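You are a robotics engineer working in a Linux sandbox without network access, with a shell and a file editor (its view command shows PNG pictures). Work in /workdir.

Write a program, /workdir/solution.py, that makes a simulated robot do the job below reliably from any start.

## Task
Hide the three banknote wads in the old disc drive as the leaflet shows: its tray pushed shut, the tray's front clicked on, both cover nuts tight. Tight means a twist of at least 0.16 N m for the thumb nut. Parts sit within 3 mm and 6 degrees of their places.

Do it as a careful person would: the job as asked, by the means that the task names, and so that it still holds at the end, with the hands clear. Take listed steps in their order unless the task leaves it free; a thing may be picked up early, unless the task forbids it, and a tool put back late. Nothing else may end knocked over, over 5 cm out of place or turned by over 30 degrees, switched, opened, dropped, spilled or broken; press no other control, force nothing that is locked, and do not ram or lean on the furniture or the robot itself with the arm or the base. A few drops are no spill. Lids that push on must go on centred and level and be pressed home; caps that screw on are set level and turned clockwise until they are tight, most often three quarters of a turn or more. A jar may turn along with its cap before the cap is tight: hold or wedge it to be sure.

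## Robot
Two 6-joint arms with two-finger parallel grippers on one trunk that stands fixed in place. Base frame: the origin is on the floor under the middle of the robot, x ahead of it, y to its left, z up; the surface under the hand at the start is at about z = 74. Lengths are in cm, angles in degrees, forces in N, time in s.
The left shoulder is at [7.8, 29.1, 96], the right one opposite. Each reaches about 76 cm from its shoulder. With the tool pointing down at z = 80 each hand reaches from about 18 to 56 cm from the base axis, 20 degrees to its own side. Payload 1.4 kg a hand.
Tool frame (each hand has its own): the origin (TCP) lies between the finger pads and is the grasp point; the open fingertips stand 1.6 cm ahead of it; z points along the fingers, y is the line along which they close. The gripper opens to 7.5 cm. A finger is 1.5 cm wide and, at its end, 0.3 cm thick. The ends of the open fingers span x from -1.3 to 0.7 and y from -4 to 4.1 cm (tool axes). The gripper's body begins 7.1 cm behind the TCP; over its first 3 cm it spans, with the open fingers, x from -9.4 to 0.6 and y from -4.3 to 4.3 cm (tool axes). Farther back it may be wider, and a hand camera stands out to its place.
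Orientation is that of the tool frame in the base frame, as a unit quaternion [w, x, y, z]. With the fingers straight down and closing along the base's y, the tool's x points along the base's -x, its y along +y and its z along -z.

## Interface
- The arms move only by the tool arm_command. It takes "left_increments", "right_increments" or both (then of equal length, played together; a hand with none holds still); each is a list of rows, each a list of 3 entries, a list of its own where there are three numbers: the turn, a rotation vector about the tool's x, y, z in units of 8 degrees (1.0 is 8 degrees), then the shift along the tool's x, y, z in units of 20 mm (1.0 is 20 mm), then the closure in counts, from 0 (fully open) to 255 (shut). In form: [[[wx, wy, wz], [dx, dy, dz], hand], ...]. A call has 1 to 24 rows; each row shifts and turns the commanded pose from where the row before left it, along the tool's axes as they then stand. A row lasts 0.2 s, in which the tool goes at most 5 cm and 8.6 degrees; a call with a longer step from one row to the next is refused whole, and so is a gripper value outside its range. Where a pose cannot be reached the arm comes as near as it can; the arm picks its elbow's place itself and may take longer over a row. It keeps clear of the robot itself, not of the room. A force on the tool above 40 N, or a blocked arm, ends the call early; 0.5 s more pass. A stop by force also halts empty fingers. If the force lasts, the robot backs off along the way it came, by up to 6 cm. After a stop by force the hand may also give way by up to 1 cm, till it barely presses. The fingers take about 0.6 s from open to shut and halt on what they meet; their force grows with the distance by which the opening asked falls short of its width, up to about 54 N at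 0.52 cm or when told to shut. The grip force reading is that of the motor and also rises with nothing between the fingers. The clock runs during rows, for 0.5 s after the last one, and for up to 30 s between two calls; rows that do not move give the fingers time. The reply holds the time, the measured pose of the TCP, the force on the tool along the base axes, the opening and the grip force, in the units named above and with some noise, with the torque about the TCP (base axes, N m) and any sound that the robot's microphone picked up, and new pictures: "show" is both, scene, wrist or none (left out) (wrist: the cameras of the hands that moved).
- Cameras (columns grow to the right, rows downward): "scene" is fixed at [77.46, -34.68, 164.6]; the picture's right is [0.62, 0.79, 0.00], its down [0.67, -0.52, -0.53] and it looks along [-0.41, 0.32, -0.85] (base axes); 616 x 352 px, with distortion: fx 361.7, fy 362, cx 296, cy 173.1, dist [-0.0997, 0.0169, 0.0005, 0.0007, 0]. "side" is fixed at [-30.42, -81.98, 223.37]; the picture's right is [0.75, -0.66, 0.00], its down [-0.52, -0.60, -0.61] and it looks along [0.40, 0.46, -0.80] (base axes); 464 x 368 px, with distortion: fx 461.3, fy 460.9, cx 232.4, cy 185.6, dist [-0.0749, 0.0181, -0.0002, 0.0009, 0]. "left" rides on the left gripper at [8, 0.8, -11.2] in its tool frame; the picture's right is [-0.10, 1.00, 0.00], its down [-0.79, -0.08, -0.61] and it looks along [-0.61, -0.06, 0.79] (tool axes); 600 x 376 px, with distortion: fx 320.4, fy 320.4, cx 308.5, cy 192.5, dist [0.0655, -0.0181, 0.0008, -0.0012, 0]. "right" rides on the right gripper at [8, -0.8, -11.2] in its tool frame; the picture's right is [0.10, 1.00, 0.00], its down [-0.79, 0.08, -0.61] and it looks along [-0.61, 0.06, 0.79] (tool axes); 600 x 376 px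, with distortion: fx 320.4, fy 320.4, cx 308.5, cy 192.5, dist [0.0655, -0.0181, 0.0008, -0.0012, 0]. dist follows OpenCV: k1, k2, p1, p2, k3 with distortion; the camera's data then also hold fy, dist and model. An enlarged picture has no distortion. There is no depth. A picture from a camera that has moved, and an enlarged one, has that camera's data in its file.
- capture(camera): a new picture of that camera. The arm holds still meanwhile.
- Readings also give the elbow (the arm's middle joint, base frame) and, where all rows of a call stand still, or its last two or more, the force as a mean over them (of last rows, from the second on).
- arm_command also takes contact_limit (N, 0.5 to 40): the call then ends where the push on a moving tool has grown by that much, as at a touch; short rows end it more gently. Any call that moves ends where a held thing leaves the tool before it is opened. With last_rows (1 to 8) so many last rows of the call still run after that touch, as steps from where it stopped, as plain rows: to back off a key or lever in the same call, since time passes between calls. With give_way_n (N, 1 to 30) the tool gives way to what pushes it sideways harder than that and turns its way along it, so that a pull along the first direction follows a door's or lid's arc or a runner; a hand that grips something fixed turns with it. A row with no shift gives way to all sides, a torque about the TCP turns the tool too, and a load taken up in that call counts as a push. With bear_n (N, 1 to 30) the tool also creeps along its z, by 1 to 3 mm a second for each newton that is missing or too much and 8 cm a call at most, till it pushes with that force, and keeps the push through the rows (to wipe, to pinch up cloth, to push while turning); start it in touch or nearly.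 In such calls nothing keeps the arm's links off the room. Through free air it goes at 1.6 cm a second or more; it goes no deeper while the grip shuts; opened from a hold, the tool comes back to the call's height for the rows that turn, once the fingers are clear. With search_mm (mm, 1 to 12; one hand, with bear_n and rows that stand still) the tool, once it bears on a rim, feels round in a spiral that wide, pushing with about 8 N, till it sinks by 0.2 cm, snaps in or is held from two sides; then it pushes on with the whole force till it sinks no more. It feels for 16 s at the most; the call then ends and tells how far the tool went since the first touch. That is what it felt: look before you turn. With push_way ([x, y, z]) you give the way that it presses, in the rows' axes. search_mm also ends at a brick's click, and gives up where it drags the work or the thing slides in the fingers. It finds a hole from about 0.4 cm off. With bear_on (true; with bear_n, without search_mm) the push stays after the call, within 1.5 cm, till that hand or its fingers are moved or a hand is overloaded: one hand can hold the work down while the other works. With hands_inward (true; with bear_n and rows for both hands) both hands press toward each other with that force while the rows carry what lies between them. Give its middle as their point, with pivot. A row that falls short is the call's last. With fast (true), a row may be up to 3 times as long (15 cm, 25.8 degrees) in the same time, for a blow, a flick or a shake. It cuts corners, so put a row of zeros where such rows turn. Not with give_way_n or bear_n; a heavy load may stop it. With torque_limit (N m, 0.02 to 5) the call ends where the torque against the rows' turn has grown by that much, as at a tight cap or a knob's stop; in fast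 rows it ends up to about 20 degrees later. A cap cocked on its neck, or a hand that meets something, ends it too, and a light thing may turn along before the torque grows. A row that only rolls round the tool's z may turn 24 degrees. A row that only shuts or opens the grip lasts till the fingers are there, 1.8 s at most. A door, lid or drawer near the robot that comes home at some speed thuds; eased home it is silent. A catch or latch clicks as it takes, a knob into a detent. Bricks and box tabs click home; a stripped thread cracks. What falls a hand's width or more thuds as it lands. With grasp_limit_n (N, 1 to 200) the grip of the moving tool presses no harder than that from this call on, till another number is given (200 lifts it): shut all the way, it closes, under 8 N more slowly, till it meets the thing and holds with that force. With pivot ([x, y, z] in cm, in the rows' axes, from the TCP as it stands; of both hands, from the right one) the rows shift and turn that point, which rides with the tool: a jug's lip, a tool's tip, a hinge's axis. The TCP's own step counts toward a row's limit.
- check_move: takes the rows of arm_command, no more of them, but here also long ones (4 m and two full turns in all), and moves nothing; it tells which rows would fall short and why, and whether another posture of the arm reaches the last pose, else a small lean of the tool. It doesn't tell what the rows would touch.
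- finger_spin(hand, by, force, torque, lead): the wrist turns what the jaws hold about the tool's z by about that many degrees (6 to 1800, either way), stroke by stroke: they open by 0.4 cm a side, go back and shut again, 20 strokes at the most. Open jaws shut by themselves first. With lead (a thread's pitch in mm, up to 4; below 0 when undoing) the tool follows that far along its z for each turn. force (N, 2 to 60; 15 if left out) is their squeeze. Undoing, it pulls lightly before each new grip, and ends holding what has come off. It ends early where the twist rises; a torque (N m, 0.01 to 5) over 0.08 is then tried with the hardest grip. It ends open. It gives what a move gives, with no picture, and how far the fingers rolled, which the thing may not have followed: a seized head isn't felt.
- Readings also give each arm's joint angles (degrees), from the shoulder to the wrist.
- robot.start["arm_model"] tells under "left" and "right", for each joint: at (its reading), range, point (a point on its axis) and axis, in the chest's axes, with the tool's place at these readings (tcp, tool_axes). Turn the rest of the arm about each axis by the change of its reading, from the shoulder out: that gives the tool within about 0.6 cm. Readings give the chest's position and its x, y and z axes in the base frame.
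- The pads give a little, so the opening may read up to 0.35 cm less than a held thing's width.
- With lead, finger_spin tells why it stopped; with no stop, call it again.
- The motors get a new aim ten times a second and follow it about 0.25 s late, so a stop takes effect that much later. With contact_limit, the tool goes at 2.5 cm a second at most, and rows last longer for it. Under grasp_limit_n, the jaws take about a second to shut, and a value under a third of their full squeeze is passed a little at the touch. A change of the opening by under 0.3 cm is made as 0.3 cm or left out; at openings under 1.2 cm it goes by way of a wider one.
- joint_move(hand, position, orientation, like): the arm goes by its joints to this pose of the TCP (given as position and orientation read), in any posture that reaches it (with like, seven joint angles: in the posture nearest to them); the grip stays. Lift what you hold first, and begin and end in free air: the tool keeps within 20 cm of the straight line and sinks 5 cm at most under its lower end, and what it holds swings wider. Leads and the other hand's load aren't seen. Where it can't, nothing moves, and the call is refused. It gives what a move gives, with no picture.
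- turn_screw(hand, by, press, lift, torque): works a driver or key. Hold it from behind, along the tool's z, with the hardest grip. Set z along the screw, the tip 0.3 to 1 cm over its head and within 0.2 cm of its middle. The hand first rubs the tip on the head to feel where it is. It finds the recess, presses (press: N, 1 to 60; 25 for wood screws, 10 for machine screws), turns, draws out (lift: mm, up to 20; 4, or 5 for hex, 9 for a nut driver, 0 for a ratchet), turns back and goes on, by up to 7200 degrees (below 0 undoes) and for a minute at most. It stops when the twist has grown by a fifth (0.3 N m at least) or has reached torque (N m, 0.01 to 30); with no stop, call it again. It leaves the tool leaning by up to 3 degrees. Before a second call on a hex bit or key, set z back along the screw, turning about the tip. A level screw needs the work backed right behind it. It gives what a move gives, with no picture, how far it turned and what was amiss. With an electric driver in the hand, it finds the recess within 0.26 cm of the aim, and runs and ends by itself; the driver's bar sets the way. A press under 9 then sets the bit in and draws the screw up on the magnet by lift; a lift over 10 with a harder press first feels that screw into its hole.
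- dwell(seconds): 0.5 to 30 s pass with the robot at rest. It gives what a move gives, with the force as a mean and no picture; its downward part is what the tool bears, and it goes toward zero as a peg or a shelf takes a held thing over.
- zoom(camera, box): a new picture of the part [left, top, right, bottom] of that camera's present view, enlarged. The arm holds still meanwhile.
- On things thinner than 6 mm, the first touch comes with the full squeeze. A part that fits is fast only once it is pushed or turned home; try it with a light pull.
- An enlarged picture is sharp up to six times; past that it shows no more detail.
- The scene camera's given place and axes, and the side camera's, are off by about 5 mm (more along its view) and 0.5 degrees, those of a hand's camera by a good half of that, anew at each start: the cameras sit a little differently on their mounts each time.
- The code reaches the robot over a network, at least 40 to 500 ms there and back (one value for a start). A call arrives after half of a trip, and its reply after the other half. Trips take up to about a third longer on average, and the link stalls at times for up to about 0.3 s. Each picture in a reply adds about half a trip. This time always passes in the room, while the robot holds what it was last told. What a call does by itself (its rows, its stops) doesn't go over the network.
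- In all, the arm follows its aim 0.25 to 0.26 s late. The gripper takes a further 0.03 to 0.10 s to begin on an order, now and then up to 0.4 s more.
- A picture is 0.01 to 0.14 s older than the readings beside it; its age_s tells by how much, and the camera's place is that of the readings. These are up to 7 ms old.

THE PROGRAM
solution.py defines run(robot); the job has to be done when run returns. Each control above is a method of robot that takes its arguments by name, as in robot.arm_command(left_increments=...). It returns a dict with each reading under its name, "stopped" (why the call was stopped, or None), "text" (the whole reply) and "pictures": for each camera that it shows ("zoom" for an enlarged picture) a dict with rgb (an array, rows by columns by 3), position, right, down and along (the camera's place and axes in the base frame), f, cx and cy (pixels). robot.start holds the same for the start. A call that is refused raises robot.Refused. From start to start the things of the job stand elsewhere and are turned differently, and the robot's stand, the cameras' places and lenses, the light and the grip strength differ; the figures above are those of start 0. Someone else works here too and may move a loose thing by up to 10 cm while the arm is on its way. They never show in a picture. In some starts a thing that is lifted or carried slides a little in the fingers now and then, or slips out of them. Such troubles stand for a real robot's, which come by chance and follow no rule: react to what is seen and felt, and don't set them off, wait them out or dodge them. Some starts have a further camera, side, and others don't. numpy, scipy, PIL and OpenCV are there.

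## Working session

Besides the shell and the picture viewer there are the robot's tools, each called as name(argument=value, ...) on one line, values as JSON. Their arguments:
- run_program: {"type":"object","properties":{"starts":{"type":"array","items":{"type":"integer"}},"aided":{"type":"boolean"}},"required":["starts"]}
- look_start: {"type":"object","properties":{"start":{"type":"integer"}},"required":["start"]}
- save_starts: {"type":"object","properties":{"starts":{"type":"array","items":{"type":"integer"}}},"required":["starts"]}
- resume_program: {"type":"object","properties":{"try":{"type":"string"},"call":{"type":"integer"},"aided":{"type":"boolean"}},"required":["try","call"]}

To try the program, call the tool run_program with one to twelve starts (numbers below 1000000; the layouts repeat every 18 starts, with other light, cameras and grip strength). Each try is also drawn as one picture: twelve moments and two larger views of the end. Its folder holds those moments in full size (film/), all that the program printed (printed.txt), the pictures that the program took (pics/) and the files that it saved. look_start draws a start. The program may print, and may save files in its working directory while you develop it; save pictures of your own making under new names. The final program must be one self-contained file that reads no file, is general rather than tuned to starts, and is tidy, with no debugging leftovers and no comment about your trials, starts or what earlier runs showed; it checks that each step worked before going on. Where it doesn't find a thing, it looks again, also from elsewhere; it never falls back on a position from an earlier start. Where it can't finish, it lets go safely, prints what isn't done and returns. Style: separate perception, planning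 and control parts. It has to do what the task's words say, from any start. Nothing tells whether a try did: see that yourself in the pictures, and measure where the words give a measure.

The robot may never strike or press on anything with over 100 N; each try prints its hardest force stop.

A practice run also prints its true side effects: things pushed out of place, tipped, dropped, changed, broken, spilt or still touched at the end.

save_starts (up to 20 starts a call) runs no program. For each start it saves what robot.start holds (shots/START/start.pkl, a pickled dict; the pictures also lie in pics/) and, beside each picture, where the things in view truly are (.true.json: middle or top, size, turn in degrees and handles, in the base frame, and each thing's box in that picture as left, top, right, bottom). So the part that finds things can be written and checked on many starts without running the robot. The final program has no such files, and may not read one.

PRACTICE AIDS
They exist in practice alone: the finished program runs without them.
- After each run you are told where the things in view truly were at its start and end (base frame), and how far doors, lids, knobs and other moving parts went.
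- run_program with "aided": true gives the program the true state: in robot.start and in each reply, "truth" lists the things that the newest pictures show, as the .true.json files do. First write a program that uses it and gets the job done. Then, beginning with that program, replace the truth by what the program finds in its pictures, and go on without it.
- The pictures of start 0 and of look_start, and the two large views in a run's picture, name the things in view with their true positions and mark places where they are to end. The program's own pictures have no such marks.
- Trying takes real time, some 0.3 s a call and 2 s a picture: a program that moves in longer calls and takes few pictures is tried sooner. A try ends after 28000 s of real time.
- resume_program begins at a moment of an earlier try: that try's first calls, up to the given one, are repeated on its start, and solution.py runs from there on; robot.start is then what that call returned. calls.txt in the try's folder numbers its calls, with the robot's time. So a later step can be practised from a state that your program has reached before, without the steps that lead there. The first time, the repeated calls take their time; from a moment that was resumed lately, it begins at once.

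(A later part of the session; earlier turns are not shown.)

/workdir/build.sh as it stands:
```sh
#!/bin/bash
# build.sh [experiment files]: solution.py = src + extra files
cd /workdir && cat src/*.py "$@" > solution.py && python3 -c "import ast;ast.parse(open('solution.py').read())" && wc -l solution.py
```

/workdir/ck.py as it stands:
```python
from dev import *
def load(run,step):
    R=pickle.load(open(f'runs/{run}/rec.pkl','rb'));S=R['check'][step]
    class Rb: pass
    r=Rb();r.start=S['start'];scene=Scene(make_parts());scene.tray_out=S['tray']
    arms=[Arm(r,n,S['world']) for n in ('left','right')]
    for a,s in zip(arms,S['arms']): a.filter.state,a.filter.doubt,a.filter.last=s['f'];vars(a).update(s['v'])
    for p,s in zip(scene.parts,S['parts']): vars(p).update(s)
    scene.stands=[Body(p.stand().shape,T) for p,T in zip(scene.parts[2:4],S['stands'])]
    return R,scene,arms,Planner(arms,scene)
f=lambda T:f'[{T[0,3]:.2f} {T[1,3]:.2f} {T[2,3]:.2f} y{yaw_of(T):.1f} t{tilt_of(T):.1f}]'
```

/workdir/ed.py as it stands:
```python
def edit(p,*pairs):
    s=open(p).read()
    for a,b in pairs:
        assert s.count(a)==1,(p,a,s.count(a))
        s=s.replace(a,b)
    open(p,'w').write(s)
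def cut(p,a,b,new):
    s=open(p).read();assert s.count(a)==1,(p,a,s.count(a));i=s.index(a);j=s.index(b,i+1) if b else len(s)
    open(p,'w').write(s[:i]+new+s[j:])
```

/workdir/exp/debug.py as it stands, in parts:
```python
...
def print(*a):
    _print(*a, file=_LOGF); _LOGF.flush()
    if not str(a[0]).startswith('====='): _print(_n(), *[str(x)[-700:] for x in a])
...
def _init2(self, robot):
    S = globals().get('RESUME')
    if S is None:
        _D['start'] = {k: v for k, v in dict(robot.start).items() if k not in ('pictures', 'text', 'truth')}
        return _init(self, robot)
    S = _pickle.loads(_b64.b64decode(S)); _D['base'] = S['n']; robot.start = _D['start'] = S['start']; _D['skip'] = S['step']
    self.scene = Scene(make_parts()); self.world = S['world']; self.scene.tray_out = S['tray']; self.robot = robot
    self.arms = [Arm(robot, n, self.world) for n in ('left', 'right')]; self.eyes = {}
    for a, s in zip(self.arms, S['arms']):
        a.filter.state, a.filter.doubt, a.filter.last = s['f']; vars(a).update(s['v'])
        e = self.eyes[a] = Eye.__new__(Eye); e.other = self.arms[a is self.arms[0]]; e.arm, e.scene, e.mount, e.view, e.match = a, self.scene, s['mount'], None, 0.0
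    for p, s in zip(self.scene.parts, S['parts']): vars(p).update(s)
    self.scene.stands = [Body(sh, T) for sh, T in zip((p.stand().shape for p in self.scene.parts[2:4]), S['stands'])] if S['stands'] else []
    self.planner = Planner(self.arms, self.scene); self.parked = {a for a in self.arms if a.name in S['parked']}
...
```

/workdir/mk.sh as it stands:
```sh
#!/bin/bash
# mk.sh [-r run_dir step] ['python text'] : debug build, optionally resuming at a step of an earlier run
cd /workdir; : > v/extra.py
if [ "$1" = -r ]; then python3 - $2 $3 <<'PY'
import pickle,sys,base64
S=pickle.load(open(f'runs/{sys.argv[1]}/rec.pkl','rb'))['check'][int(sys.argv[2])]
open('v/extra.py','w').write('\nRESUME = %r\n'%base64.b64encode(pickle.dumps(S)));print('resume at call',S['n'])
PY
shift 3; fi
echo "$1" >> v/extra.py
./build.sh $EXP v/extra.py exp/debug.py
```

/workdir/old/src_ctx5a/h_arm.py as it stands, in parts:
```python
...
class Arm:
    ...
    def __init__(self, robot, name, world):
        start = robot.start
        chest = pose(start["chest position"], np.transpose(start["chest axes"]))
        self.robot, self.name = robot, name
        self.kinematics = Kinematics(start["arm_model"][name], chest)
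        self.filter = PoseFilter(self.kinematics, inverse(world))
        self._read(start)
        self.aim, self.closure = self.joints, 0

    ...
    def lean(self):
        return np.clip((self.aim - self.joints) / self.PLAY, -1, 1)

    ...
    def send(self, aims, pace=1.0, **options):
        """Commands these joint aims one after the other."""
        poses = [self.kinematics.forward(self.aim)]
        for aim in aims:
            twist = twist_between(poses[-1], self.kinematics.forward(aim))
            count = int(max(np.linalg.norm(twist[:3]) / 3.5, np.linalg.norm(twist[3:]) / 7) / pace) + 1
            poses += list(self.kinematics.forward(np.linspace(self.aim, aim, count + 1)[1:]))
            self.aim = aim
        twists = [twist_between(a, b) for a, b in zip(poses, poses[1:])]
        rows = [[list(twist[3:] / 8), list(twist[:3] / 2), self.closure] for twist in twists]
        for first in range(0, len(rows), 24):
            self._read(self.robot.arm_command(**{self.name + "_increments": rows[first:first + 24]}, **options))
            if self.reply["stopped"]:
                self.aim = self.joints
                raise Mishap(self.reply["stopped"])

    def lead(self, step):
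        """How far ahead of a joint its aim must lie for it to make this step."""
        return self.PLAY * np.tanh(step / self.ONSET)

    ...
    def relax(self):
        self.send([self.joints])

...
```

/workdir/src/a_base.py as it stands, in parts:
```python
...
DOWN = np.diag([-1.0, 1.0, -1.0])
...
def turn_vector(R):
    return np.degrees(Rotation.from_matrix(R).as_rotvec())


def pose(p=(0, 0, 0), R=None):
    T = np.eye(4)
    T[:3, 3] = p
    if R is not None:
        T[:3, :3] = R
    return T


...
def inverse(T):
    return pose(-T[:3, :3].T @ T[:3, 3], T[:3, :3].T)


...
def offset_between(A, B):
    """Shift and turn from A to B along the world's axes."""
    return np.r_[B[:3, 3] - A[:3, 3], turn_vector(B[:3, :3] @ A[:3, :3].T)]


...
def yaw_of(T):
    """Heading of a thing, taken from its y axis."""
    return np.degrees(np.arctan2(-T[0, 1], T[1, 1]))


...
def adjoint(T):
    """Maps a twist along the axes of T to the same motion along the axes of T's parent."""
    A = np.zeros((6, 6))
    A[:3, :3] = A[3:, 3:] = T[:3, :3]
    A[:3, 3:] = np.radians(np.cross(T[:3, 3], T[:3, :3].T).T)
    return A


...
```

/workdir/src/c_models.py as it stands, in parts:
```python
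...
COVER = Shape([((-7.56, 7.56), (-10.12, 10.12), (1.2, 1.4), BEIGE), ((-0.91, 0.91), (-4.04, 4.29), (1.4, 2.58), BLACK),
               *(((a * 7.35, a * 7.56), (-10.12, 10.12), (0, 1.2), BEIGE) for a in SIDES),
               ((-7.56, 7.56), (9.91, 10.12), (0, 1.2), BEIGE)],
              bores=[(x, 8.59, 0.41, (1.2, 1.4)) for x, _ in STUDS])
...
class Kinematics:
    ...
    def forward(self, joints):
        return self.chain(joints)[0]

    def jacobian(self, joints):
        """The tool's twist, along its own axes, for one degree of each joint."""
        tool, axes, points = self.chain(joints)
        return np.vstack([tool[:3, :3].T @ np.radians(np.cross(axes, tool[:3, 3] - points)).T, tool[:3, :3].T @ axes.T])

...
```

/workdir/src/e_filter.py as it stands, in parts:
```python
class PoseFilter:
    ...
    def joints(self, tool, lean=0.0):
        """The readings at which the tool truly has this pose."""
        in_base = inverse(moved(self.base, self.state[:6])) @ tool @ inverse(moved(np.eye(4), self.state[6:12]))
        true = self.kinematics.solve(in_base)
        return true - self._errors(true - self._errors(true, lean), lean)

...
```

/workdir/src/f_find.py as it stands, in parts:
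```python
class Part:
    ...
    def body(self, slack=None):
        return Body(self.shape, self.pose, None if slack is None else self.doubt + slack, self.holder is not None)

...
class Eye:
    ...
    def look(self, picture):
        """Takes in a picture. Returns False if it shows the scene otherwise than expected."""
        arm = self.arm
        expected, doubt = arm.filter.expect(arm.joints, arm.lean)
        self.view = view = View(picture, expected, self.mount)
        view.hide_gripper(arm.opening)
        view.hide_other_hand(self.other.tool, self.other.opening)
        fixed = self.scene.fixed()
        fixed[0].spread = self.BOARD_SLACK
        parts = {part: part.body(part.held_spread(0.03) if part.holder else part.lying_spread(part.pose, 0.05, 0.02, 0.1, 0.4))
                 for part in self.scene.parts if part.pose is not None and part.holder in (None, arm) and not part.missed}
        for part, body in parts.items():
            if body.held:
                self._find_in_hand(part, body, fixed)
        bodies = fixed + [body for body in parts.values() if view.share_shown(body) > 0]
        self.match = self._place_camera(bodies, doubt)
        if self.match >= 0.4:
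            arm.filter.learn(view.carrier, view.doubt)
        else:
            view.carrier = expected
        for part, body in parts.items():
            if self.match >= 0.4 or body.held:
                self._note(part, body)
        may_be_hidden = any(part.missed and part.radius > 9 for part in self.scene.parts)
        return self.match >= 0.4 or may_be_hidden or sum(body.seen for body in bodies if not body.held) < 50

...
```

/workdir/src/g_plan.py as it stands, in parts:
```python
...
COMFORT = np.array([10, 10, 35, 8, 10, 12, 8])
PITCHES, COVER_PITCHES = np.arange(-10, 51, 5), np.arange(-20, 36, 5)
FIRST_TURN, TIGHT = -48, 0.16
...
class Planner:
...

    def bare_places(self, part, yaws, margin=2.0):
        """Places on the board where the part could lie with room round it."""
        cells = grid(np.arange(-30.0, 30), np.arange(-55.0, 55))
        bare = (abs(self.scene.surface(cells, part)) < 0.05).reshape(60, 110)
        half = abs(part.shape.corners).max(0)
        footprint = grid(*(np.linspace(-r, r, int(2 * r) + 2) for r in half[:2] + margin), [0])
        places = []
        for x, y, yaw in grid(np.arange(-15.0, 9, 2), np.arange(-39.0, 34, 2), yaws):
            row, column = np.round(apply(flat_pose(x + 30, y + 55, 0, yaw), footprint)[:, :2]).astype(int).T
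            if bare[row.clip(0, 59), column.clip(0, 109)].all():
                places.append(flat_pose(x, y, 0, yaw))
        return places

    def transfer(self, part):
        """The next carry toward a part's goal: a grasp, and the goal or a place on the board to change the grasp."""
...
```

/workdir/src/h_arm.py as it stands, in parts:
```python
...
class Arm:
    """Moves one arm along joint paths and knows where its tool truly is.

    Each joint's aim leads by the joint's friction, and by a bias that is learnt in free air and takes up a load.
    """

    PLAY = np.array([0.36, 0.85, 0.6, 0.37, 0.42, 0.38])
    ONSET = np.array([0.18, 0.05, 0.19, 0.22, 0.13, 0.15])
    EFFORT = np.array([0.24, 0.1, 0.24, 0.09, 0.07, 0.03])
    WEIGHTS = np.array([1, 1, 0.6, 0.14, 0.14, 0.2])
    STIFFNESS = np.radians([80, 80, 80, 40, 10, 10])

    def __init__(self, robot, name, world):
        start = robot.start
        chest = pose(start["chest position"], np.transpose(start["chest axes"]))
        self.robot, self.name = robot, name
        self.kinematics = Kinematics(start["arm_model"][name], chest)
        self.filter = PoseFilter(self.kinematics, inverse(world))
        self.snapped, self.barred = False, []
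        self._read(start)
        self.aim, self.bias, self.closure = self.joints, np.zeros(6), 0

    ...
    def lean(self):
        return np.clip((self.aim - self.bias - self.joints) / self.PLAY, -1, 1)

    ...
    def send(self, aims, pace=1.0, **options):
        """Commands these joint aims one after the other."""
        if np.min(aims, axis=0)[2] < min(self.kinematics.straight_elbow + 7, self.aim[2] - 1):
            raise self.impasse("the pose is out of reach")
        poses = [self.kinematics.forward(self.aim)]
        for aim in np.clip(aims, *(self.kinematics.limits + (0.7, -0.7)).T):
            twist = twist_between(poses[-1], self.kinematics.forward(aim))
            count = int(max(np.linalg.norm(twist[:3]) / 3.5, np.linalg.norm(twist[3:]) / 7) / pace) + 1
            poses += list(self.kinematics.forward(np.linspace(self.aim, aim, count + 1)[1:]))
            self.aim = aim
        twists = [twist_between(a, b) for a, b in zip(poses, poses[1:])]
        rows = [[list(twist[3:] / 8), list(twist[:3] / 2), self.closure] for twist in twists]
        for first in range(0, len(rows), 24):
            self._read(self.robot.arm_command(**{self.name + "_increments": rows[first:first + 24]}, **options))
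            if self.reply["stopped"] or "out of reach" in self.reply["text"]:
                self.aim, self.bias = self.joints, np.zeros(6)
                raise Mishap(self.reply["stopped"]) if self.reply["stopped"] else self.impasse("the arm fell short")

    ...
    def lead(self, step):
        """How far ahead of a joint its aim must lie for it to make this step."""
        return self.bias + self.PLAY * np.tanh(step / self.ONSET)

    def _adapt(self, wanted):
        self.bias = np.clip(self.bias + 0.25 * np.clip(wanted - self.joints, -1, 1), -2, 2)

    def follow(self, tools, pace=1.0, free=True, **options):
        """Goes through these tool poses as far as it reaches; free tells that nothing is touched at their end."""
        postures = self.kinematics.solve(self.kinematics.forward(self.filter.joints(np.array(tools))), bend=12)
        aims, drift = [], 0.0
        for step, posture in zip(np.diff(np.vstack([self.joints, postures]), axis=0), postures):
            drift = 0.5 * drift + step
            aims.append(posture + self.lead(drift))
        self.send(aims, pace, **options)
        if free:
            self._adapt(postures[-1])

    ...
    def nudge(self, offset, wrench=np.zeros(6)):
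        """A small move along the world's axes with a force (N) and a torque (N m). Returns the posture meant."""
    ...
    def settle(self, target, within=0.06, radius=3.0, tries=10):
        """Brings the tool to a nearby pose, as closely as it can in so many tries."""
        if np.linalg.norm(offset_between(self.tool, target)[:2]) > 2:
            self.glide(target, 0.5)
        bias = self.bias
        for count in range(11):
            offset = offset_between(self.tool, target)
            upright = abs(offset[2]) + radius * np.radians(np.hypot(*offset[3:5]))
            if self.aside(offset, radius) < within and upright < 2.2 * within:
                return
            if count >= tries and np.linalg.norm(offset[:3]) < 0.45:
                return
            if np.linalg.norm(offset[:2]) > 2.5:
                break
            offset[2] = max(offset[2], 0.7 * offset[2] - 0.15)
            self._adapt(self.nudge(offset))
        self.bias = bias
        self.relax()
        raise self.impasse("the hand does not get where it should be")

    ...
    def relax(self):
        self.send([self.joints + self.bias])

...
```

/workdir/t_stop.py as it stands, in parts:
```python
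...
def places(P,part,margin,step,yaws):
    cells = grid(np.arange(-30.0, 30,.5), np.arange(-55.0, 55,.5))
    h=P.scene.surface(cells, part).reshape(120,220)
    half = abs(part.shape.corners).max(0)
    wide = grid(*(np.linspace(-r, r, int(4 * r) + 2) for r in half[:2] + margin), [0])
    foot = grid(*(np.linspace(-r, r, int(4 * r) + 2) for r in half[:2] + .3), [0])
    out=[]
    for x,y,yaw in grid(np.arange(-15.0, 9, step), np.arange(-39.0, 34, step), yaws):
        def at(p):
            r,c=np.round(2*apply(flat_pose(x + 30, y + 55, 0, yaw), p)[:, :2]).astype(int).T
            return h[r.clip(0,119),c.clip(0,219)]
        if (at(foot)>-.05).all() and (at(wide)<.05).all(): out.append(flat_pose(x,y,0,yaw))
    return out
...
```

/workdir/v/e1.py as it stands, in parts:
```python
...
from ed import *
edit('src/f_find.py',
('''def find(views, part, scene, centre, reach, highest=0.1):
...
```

```bash
cd /workdir && cat > t_lag.py <<'EOF'
from ck import *
for run in sys.argv[1:]:
    R,S,arms,P=load(run,1)
    for arm in arms:
        K=arm.kinematics;segs=[[]];prev=None;path={n:(q,aim) for n,name,T,q,aim,op in R['path'] if name==arm.name}
        for n,(name,kw,r) in enumerate(R['calls'],1):
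            if arm.name+'_increments' not in kw: continue
            if r['stopped'] or 'out of reach' in r['text']: segs.append([])
            if n in path:
                q,aim=path[n]
                if prev is not None and r[arm.name+'_grip_force']<3 and r[arm.name+'_opening']>1: segs[-1].append((q,aim,np.tanh((q-prev)/.3)))
                prev=q
        T0=arm.read_pose=None
        st=R['start'];w,*v=st[arm.name+'_orientation'];T0=pose(st[arm.name+'_position'],Rotation.from_quat([*v,w]).as_matrix())
        print(run,arm.name,'start',T0[:3,3],'to down',turn_vector(DOWN@T0[:3,:3].T))
        for s in segs:
            if len(s)<25: continue
            A=[];b=[]
            for q,aim,sg in s:
                if abs(sg).min()<.0: continue
                M=np.linalg.inv(K.jacobian(aim))@adjoint(inverse(K.forward(aim))@pose(T0[:3,3]))
                keep=abs(sg)>.8
                A.append(M[keep]);b.append((q-aim+Arm.PLAY*sg)[keep])
            A=np.vstack(A);b=np.concatenate(b);w=np.ones(len(b))
            for _ in range(5):
                x=np.linalg.lstsq(A*w[:,None],b*w,rcond=None)[0];e=b-A@x;w=1/np.sqrt(1+(e/.5)**2)
            print('   ',len(s),x,'res',np.median(abs(e)).round(2),'before',np.median(abs(b)).round(2))
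EOF
OMP_NUM_THREADS=1 python3 t_lag.py 033_start63 033_start60 033_start62 033_start68 033_start70 033_start71 033_start59
```

```text
033_start63 left start [30.16 13.92 99.7 ] to down [-0.34 -0.46  0.34]
    123 [ 0.6   0.09  0.29  0.11 -0.85  0.08] res 0.28 before 0.65
    117 [ 0.25 -0.07  0.14 -0.11 -0.15  0.31] res 0.22 before 0.48
033_start63 right start [ 31.43 -10.93  97.11] to down [-0.69  0.   -0.23]
    29 [ 0.06  0.08  0.04  0.12 -0.2  -0.07] res 0.23 before 0.28
    103 [ 0.1   0.13 -0.12 -0.12  0.04 -0.05] res 0.22 before 0.32
033_start60 left start [30.29 14.   97.12] to down [0.69 0.34 0.34]
033_start60 right start [ 31.37 -10.81  97.05] to down [-0.23 -0.46 -0.23]
033_start62 left start [31.13 11.53 97.12] to down [ 0.46 -0.23  0.23]
    105 [ 0.43  0.08 -0.03  0.1  -0.22  0.57] res 0.18 before 0.42
    89 [-0.19 -0.12 -0.04 -0.39  0.28  0.4 ] res 0.22 before 0.36
033_start62 right start [ 29.31 -15.88 100.71] to down [-0.46 -0.11 -0.11]
    118 [ 0.04 -0.07 -0.03  0.14  0.09  0.16] res 0.22 before 0.26
033_start68 left start [30.43 13.53 97.11] to down [ 0.34 -0.23  0.23]
    153 [ 0.2  -0.01 -0.01  0.37 -0.12  0.23] res 0.28 before 0.4
    106 [-0.11 -0.15 -0.15  0.08  0.21  0.28] res 0.32 before 0.38
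033_start68 right start [ 27.82 -44.12  99.91] to down [0.69 0.   0.23]
    62 [-0.05  0.05  0.01 -0.21  0.08  0.  ] res 0.18 before 0.26
033_start70 left start [30.07 14.2  97.1 ] to down [ 0.46 -0.23  0.23]
    115 [ 0.04  0.05 -0.06 -0.03 -0.03  0.08] res 0.21 before 0.23
    138 [-0.03 -0.08  0.24 -0.31  0.1  -0.35] res 0.35 before 0.4
033_start70 right start [ 31.17 -11.63  97.12] to down [-0.57 -0.11 -0.11]
    118 [-0.01 -0.05 -0.09  0.16  0.07  0.  ] res 0.21 before 0.28
033_start71 left start [ 27.85  44.19 100.  ] to down [-0.92  0.   -0.46]
    115 [ 0.11 -0.1  -0.07 -0.09 -0.13 -0.29] res 0.27 before 0.31
033_start71 right start [ 29.6  -15.37  97.1 ] to down [-0.69  0.   -0.11]
    144 [ 0.05 -0.   -0.13 -0.07 -0.04 -0.1 ] res 0.22 before 0.28
033_start59 left start [31.56 10.38 97.16] to down [ 0.57 -0.11  0.34]
    31 [ 0.02 -0.04 -0.12 -0.12  0.15  0.05] res 0.17 before 0.21
033_start59 right start [ 29.75 -14.36 102.04] to down [ 0.11 -1.15 -0.34]
    98 [ 0.03 -0.03 -0.04 -0.06 -0.02 -0.02] res 0.19 before 0.19
```

```bash
cd /workdir && cat > t_lag2.py <<'EOF'
from ck import *
run,name=sys.argv[1:3]
R,S,arms,P=load(run,1);arm=arms[name=='right'];K=arm.kinematics
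path={n:(q,aim) for n,nm,T,q,aim,op in R['path'] if nm==name};prev=None;buf=[]
for n,(nm,kw,r) in enumerate(R['calls'],1):
    if name+'_increments' not in kw: continue
    if r['stopped'] or 'out of reach' in r['text']: print(n,'RESET');buf=[]
    if n not in path: continue
    q,aim=path[n]
    if prev is not None:
        sg=np.tanh((q-prev)/.15)
        buf.append(np.r_[offset_between(K.forward(aim),K.forward(q+Arm.PLAY*sg)),q-aim+Arm.PLAY*sg,q[[0,2]],len(kw[name+'_increments']),r[name+'_grip_force']>3])
        if len(buf)==8: m=np.mean(buf,0);print(n,m[:6],m[6:12],m[12:].round());buf=[]
    prev=q
EOF
OMP_NUM_THREADS=1 python3 t_lag2.py 033_start63 left | head -50; OMP_NUM_THREADS=1 python3 t_lag2.py 033_start62 left | head -30
```

```text
42 [-0.12 -0.05  0.01 -0.07  0.01  0.04] [ 0.11 -0.22  0.22  0.   -0.    0.19] [ 13. 124.   8.   0.]
50 [-0.13  0.06 -0.07 -0.01  0.2   0.14] [-0.12  0.05  0.16 -0.01 -0.01  0.02] [  1. 129.   1.   0.]
59 [-0.03  0.04  0.1  -0.16  0.06  0.2 ] [-0.11 -0.18  0.22 -0.02 -0.06  0.1 ] [25. 68.  2.  1.]
67 [-0.02  0.08  0.19 -0.01  0.13  0.19] [-0.09 -0.22 -0.01  0.34 -0.06  0.11] [33. 49.  1.  1.]
243 [ 0.19  0.15  0.01  0.14 -0.11  0.14] [-0.3   0.2  -0.43  0.21  0.11 -0.15] [31. 57.  4.  0.]
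391 [ 0.69  0.29  0.47  0.24 -0.48  0.35] [-0.48  0.47 -2.    1.    0.29 -0.11] [15. 77.  6.  0.]
399 [ 0.74  0.31  0.46  0.16 -0.39  0.42] [-0.39  0.73 -2.6   1.47  0.18  0.04] [ 3. 75.  1.  0.]
407 [ 0.34  0.49 -0.44  0.83  0.66  0.33] [-0.57  1.48 -1.74  1.39  0.36 -0.32] [23. 73.  3.  1.]
415 [ 0.35  0.65 -0.72  1.33  0.98  0.53] [-0.63  2.6  -3.52  2.55  0.56 -0.22] [32. 44.  2.  1.]
423 [ 0.42  0.67 -0.51  1.1   0.69  0.27] [-0.69  2.32 -3.49  2.56  0.49 -0.56] [32. 41.  1.  1.]
431 [ 0.4   0.58 -0.45  1.03  0.76  0.45] [-0.62  2.69 -4.35  2.97  0.43 -0.27] [32. 37.  1.  1.]
439 [ 0.28  0.62 -0.4   1.06  0.69  0.31] [-0.63  1.2  -1.4   1.56  0.39 -0.44] [35. 66.  3.  1.]
447 [ 0.37  0.66 -0.5   1.08  0.83  0.53] [-0.68  2.04 -2.92  2.27  0.44 -0.25] [32. 45.  1.  1.]
455 [ 0.35  0.7  -0.98  1.38  1.11  0.36] [-0.68  2.81 -3.39  2.45  0.51 -0.46] [32. 44.  1.  1.]
463 [ 0.38  0.67 -0.8   1.28  1.17  0.58] [-0.7   2.94 -4.02  2.84  0.43 -0.21] [32. 41.  1.  1.]
471 [ 0.29  0.54 -0.65  1.21  0.99  0.43] [-0.54  2.54 -3.52  2.56  0.42 -0.21] [33. 47.  3.  1.]
479 [ 0.39  0.56 -0.11  0.95  0.42  0.22] [-0.61  1.33 -2.38  2.14  0.47 -0.55] [34. 59.  2.  1.]
487 [ 0.31  0.49 -0.2   0.99  0.55  0.26] [-0.47  1.74 -3.04  2.43  0.5  -0.32] [32. 45.  1.  1.]
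495 [ 0.27  0.6  -0.97  1.36  1.14  0.26] [-0.54  2.88 -3.53  2.5   0.49 -0.4 ] [32. 42.  1.  1.]
503 [ 0.36  0.58 -0.8   1.25  1.11  0.26] [-0.6   3.13 -4.4   3.06  0.4  -0.46] [32. 41.  1.  1.]
511 [ 0.3   0.61 -0.74  1.38  1.1   0.27] [-0.55  2.9  -4.13  3.06  0.52 -0.42] [32. 41.  1.  1.]
520 [ 0.32  0.54 -0.36  0.94  0.83  0.47] [-0.61  2.22 -3.73  2.79  0.35 -0.21] [26. 58.  1.  1.]
528 [-0.04  0.16 -0.28  0.14  1.4   0.06] [-0.3   1.12 -1.35  1.63 -0.18 -0.19] [ 10. 118.   1.   1.]
536 [0.16 0.18 0.07 0.01 0.94 0.17] [-0.4   0.6  -1.48  1.82 -0.22 -0.16] [ 10. 118.   1.   1.]
544 [ 0.55  0.28  0.16  0.01 -0.04  0.29] [-0.58  0.62 -1.38  0.71 -0.11 -0.26] [ 10. 122.   2.   0.]
552 [ 0.54  0.15  0.32 -0.13 -0.06  0.23] [-0.47  0.17 -1.35  1.09 -0.22 -0.15] [ 11. 130.   1.   0.]
560 [ 0.23  0.55 -0.27  0.94  0.84  0.3 ] [-0.63  0.89 -1.32  1.92  0.37 -0.51] [ 24. 101.   4.   1.]
568 [ 0.33  0.81 -0.6   1.58  0.84  0.42] [-0.77  1.28 -1.28  1.94  0.72 -0.71] [33. 84.  1.  1.]
576 [ 0.26  0.74 -0.64  1.63  1.14  0.45] [-0.68  1.54 -1.69  2.27  0.66 -0.53] [32. 81.  2.  1.]
584 [ 0.34  0.81 -0.3   1.36  0.79  0.52] [-0.73  1.27 -2.11  2.48  0.71 -0.51] [29. 62.  1.  1.]
592 [ 0.24  0.84 -0.38  1.38  0.95  0.31] [-0.73  1.29 -1.98  2.58  0.59 -0.72] [29. 62.  1.  1.]
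600 [ 0.47  0.68 -0.29  1.36  0.63  0.46] [-0.65  1.61 -2.78  2.66  0.8  -0.5 ] [29. 62.  1.  1.]
608 [ 0.32  0.77 -0.71  1.61  1.14  0.67] [-0.66  1.89 -2.39  2.42  0.82 -0.26] [29. 62.  1.  1.]
616 [ 0.69  0.73  0.25  1.27 -0.07  0.64] [-0.73  0.84 -2.59  2.56  1.08 -0.46] [29. 62.  1.  1.]
714 [ 0.73  0.31  0.4   0.04 -0.48  0.26] [-0.74  0.64 -2.19  1.2   0.17 -0.57] [26. 70.  5.  0.]
722 [ 0.68  0.32  0.51  0.05 -0.45  0.36] [-0.71  0.19 -1.61  1.04  0.29 -0.36] [30. 78.  4.  0.]
730 [ 0.87  0.4   0.63  0.25 -0.67  0.16] [-0.8   0.25 -2.02  1.26  0.61 -0.61] [30. 77. 10.  0.]
738 [ 0.86  0.29  0.66  0.21 -0.69  0.24] [-0.7   0.28 -2.18  1.35  0.57 -0.45] [30. 77.  7.  0.]
746 [ 0.93  0.37  0.66  0.19 -0.75  0.37] [-0.83  0.27 -2.16  1.31  0.57 -0.45] [30. 78.  7.  0.]
754 [ 0.94  0.39  0.71  0.31 -0.88  0.27] [-0.78  0.17 -2.12  1.33  0.75 -0.49] [30. 78.  7.  0.]
762 [ 0.9   0.43  0.77  0.24 -0.86  0.27] [-0.84 -0.03 -1.89  1.28  0.68 -0.55] [30. 78.  7.  0.]
770 [ 0.94  0.49  0.66  0.22 -0.77  0.16] [-0.95  0.13 -1.9   1.17  0.64 -0.79] [30. 78.  7.  0.]
778 [ 0.75  0.52  0.53  0.35 -0.58  0.06] [-0.85  0.05 -1.42  0.98  0.64 -0.8 ] [30. 78.  7.  0.]
786 [ 0.93  0.59  0.74  0.34 -1.04  0.27] [-0.97 -0.24 -1.45  0.98  0.83 -0.72] [30. 80. 10.  1.]
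794 [ 0.98  0.52  0.78  0.22 -1.1   0.11] [-0.95 -0.2  -1.62  0.98  0.78 -0.85] [30. 79.  7.  0.]
802 [ 0.99  0.51  0.79  0.1  -1.17  0.12] [-0.97 -0.32 -1.45  0.76  0.74 -0.84] [30. 78. 10.  0.]
810 [ 0.94  0.69  0.79  0.25 -1.15  0.15] [-1.09 -0.53 -1.06  0.68  0.85 -0.93] [30. 79.  7.  0.]
818 [ 0.96  0.62  0.85  0.12 -1.26  0.29] [-1.04 -0.63 -1.03  0.6   0.8  -0.74] [30. 78.  7.  0.]
822 RESET
830 [ 0.18 -0.02  0.31 -0.22 -0.45  0.84] [-0.1  -0.36 -0.12  0.14 -0.06  0.76] [30. 77.  2.  1.]
62 [ 0.14  0.19 -0.23  0.18  0.22  0.22] [-0.37  0.42 -0.13 -0.03  0.04 -0.16] [20. 85.  9.  0.]
70 [ 0.13  0.26 -0.07 -0.01  0.24  0.32] [-0.59  0.38 -0.38  0.21 -0.16 -0.22] [ 13. 138.   1.   0.]
78 [ 0.3   0.24 -0.05  0.02  0.22  0.28] [-0.62  0.58 -0.76  0.32 -0.18 -0.29] [ 24. 114.   4.   1.]
86 [ 0.37  0.33 -0.37  0.08  0.42  0.44] [-0.6   0.98 -1.14  0.5  -0.25 -0.09] [41. 52.  1.  1.]
94 [ 0.61  0.19  0.37 -0.35 -0.45  0.37] [-0.58  0.03 -0.84  0.18 -0.03 -0.22] [41. 51.  2.  1.]
328 [ 0.26  0.25  0.01  0.2  -0.06  0.42] [-0.3   0.03 -0.14 -0.05  0.23  0.04] [28. 77. 12.  0.]
336 [ 0.21  0.38  0.    0.21 -0.06  0.42] [-0.44  0.2  -0.44  0.22  0.21 -0.03] [ 7. 80.  2.  0.]
344 [ 0.07  0.62 -0.79  1.04  0.87  0.32] [-0.52  1.19 -0.62  0.89  0.39 -0.35] [23. 77.  3.  1.]
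352 [-0.02  0.91 -1.61  2.27  1.64  0.49] [-0.53  2.14 -1.04  1.75  0.71 -0.38] [37. 62.  2.  1.]
360 [-0.02  0.92 -1.5   2.06  1.62  0.73] [-0.54  1.94 -1.01  1.64  0.76 -0.1 ] [35. 51.  1.  1.]
368 [-0.05  0.88 -1.72  2.07  1.63  0.58] [-0.48  2.08 -0.78  1.34  0.72 -0.22] [35. 51.  1.  1.]
376 [ 0.06  0.72 -0.78  1.61  0.9   0.6 ] [-0.4   1.17 -1.    1.56  0.81 -0.12] [35. 52.  1.  1.]
384 [ 0.32  0.52 -0.41  0.93  0.41  0.44] [-0.47  1.11 -1.52  1.39  0.48 -0.25] [35. 51.  2.  1.]
447 [ 0.45  0.23  0.03 -0.08 -0.    0.36] [-0.56  0.57 -1.14  0.47 -0.07 -0.26] [31. 65.  4.  0.]
455 [ 0.45  0.22  0.    0.05 -0.1   0.53] [-0.51  0.55 -1.    0.39  0.1   0.01] [36. 66.  4.  0.]
463 [ 0.48  0.17  0.04  0.1  -0.12  0.42] [-0.47  0.68 -1.33  0.62  0.14 -0.05] [36. 66.  7.  0.]
472 [ 0.4   0.2  -0.14  0.21  0.12  0.35] [-0.45  0.88 -1.28  0.61  0.1  -0.11] [36. 66.  7.  0.]
481 [ 0.46  0.15  0.11  0.05 -0.21  0.31] [-0.43  0.5  -1.17  0.52  0.17 -0.14] [37. 67.  4.  0.]
489 [ 0.37  0.12 -0.01  0.11  0.02  0.28] [-0.36  0.68 -1.23  0.62  0.07 -0.09] [36. 67.  7.  0.]
497 [ 0.3   0.21 -0.25  0.35  0.12  0.24] [-0.36  0.81 -0.9   0.37  0.22 -0.12] [36. 67.  7.  0.]
505 [ 0.3   0.15 -0.04  0.25 -0.05  0.48] [-0.3   0.55 -0.91  0.45  0.25  0.17] [37. 67. 10.  1.]
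513 [ 0.36  0.05  0.03  0.18 -0.08  0.25] [-0.25  0.7  -1.35  0.68  0.2   0.01] [36. 67.  6.  0.]
521 [ 0.39  0.18 -0.11  0.25 -0.07  0.51] [-0.38  0.72 -1.05  0.42  0.24  0.12] [37. 67.  7.  0.]
529 [ 0.44  0.14 -0.05  0.2   0.06  0.43] [-0.42  0.93 -1.6   0.8   0.13  0.01] [36. 66. 10.  0.]
537 [ 0.31  0.05 -0.25  0.17  0.04  0.38] [-0.24  0.87 -1.02  0.27  0.12  0.12] [37. 67.  7.  0.]
545 [ 0.38  0.14 -0.09  0.32 -0.06  0.32] [-0.31  0.81 -1.25  0.56  0.31 -0.01] [37. 67. 10.  1.]
551 RESET
559 [-0.01 -0.23 -0.01 -0.34 -0.17  0.53] [ 0.16 -0.06  0.12 -0.27 -0.21  0.71] [36. 67.  2.  0.]
567 [ 0.42 -0.41  0.94 -1.21 -1.3   1.76] [ 0.   -1.16 -0.1  -0.18 -0.27  1.78] [36. 67.  1.  1.]
575 [ 0.78 -0.18  0.91 -0.95 -1.77  2.67] [-0.34 -1.04 -0.31 -0.27  0.34  2.36] [36. 67.  1.  1.]
```

```bash
cd /workdir && python3 - <<'EOF'
from ed import *
edit('src/h_arm.py',
('''    Each joint's aim leads by the joint's friction, and by a bias that is learnt in free air and takes up a load.
''','''    Each joint's aim leads by the joint's friction. Commands are relative, so the aim is only reckoned; what the arm
    falls short by in free air, through drift or a load, goes to correct the reckoning.
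'''),
('self.aim, self.bias, self.closure = self.joints, np.zeros(6), 0','self.aim, self.closure = self.joints, 0'),
('(self.aim - self.bias - self.joints)','(self.aim - self.joints)'),
('self.aim, self.bias = self.joints, np.zeros(6)\n','self.aim = self.joints\n'),
('return self.bias + self.PLAY * np.tanh','return self.PLAY * np.tanh'),
('''    def _adapt(self, wanted):
        self.bias = np.clip(self.bias + 0.25 * np.clip(wanted - self.joints, -1, 1), -2, 2)
''','''    def _adapt(self, wanted, most):
        """Takes a share of what the joints are short of off the reckoned aim, more of a large lag. Returns the change."""
        size = np.linalg.norm(self.WEIGHTS * (self.jacobian() @ (wanted - self.joints)))
        change = (self.joints - wanted) * np.clip(size - 0.1, 0.25, most) / max(1.0, size)
        self.aim = self.aim + change
        return change
'''),
('self._adapt(postures[-1])','self._adapt(postures[-1], 0.8)'),
('        bias = self.bias\n','        adapted = np.zeros(6)\n'),
('''            self._adapt(self.nudge(offset))
        self.bias = bias
''','''            adapted += self._adapt(self.nudge(offset), 0.25)
        self.aim = self.aim - adapted
'''),
('self.send([self.joints + self.bias])','self.send([self.joints])'))
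edit('src/g_plan.py',
('np.arange(-20, 36, 5)','np.arange(-20, 46, 5)'),
('''    def bare_places(self, part, yaws, margin=2.0):
        """Places on the board where the part could lie with room round it."""
''','''    def bare_places(self, part, yaws):
        """Places on the board where the part could lie with room round it."""
        margin, step = (1.2, 1) if part.shape is COVER else (2.0, 2)
'''),
('np.arange(-15.0, 9, 2), np.arange(-39.0, 34, 2), yaws','np.arange(-15.0, 9, step), np.arange(-39.0, 34, step), yaws'))
edit('src/f_find.py',
('''        if self.match >= 0.4:
            arm.filter.learn''','''        in_shade = any(body.held and body.shape is COVER for body in bodies)
        placed = self.match >= (0.3 if in_shade else 0.4)
        if placed:
            arm.filter.learn'''),
('            if self.match >= 0.4 or body.held:','            if placed or body.held:'),
('return self.match >= 0.4 or may_be_hidden','return placed or may_be_hidden'))
EOF
grep -n "bias" src/*.py exp/debug.py exp/drop.py; cat > t_tr.py <<'EOF'
from ck import *
for run in sys.argv[1:]:
    R,S,arms,P=load(run,7);cover=S.parts[5];t=time.time();G,place,final=P.transfer(cover)
    print(run,G.arm.name,G.pitch,G.frame[1,3],yaw_of(G.frame),f(place),final,G.arm.filter.joints(place@G.tool).round(),round(time.time()-t,1))
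EOF
OMP_NUM_THREADS=1 python3 t_tr.py 033_start59 033_start71 033_start63 033_start62 033_start65 033_start61 033_start68 033_start69 033_start70
```

```text
033_start59 left 45 0.0 -90.00000000000001 [0.00 0.12 3.00 y-0.0 t0.0] True [ 31.  67.  45.  41.  53. -49.] 2.3
033_start71 left 0 0.0 90.0 [-7.00 20.00 0.00 y-90.0 t0.0] False [21. 60. 60. 63. 90. 18.] 2.5
033_start63 left 40 0.0 -90.00000000000001 [0.00 0.12 3.00 y-0.0 t0.0] True [ 27.  53.  70.  39.  53. -52.] 2.2
033_start62 left 35 0.0 -90.00000000000001 [0.00 0.12 3.00 y-0.0 t0.0] True [ 35.  60.  54.  45.  63. -47.] 0.0
033_start65 left 30 0.0 -90.00000000000001 [0.00 0.12 3.00 y-0.0 t0.0] True [ 42.  57.  59.  44.  66. -46.] 0.1
033_start61 left 10 0.0 -90.00000000000001 [0.00 0.12 3.00 y-0.0 t0.0] True [ 41.  57.  56.  60.  80. -48.] 0.0
033_start68 left -20 0.0 90.0 [0.00 0.12 3.00 y-0.0 t0.0] True [ 19.  65.  50.  62.  70. 108.] 0.1
033_start69 left 15 0.0 -90.00000000000001 [0.00 0.12 3.00 y-0.0 t0.0] True [ 33.  59.  54.  60.  79. -58.] 0.1
033_start70 left -20 2.6 90.0 [0.00 0.12 3.00 y-0.0 t0.0] True [ 22.  64.  52.  57.  72. 111.] 2.3
```

```bash
cd /workdir && python3 - <<'EOF'
from ed import *
edit('exp/debug.py',("vars(a).update(s['v'])\n","vars(a).update(s['v']); a.aim = a.aim - vars(a).pop('bias', 0)\n"))
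EOF
./mk.sh -r 033_start59 7
```

```text
resume at call 427
2303 solution.py
```

resume_program(try="033_start59", call=427)

```text
start 59: the program ran to its end; ended at 1813 s after 855 calls; force stops 0; side effects: none; picture: runs/035_start59/film.png
truly, at the start (base frame, cm): green banknote wad middle [40.3, 25.4, 75.3], turned -81.0 degrees; green banknote wad middle [41.5, 12.6, 75.3], turned 144.0 degrees; dummy circuit card middle [57.3, -40.5, 76.1], turned -90.0 degrees; slim banknote wad middle [42.3, -40.0, 75.8], turned -90.0 degrees; drive cover middle [55.3, 18.1, 76.1], turned -90.0 degrees; tray front middle [39.2, -7.0, 75.6], turned 180.0 degrees; thumb nut middle [41.0, -22.5, 75.5], turned 96.0 degrees; thumb nut middle [39.3, -26.5, 75.5], turned -90.0 degrees; blue parts board middle [49.8, -10.0, 74.8], turned -90.0 degrees; old disc drive middle [53.3, -7.0, 77.3], turned -90.0 degrees; old drive tray middle [53.3, -22.8, 78.0], slid to 12.5 (shut 0.0, open 12.5)
truly, at the end (base frame, cm): green banknote wad middle [53.5, -4.3, 75.6], turned -90.0 degrees; dummy circuit card middle [53.5, -7.5, 76.9], turned -90.0 degrees; slim banknote wad middle [53.4, -10.1, 78.1], turned -90.0 degrees; drive cover middle [53.5, -6.8, 79.1], turned -90.0 degrees; tray front middle [53.4, -17.6, 78.3], turned -90.0 degrees; thumb nut middle [48.2, 1.8, 79.9], turned -167.0 degrees; thumb nut middle [58.6, 1.8, 79.9], turned -102.0 degrees
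truly, parts that move: old drive tray slides from 0 (shut) to 125 (open) mm: 125 at the start, -0 to 125 on the way, 0 at the end
1282 end 1282 cpu 37
```

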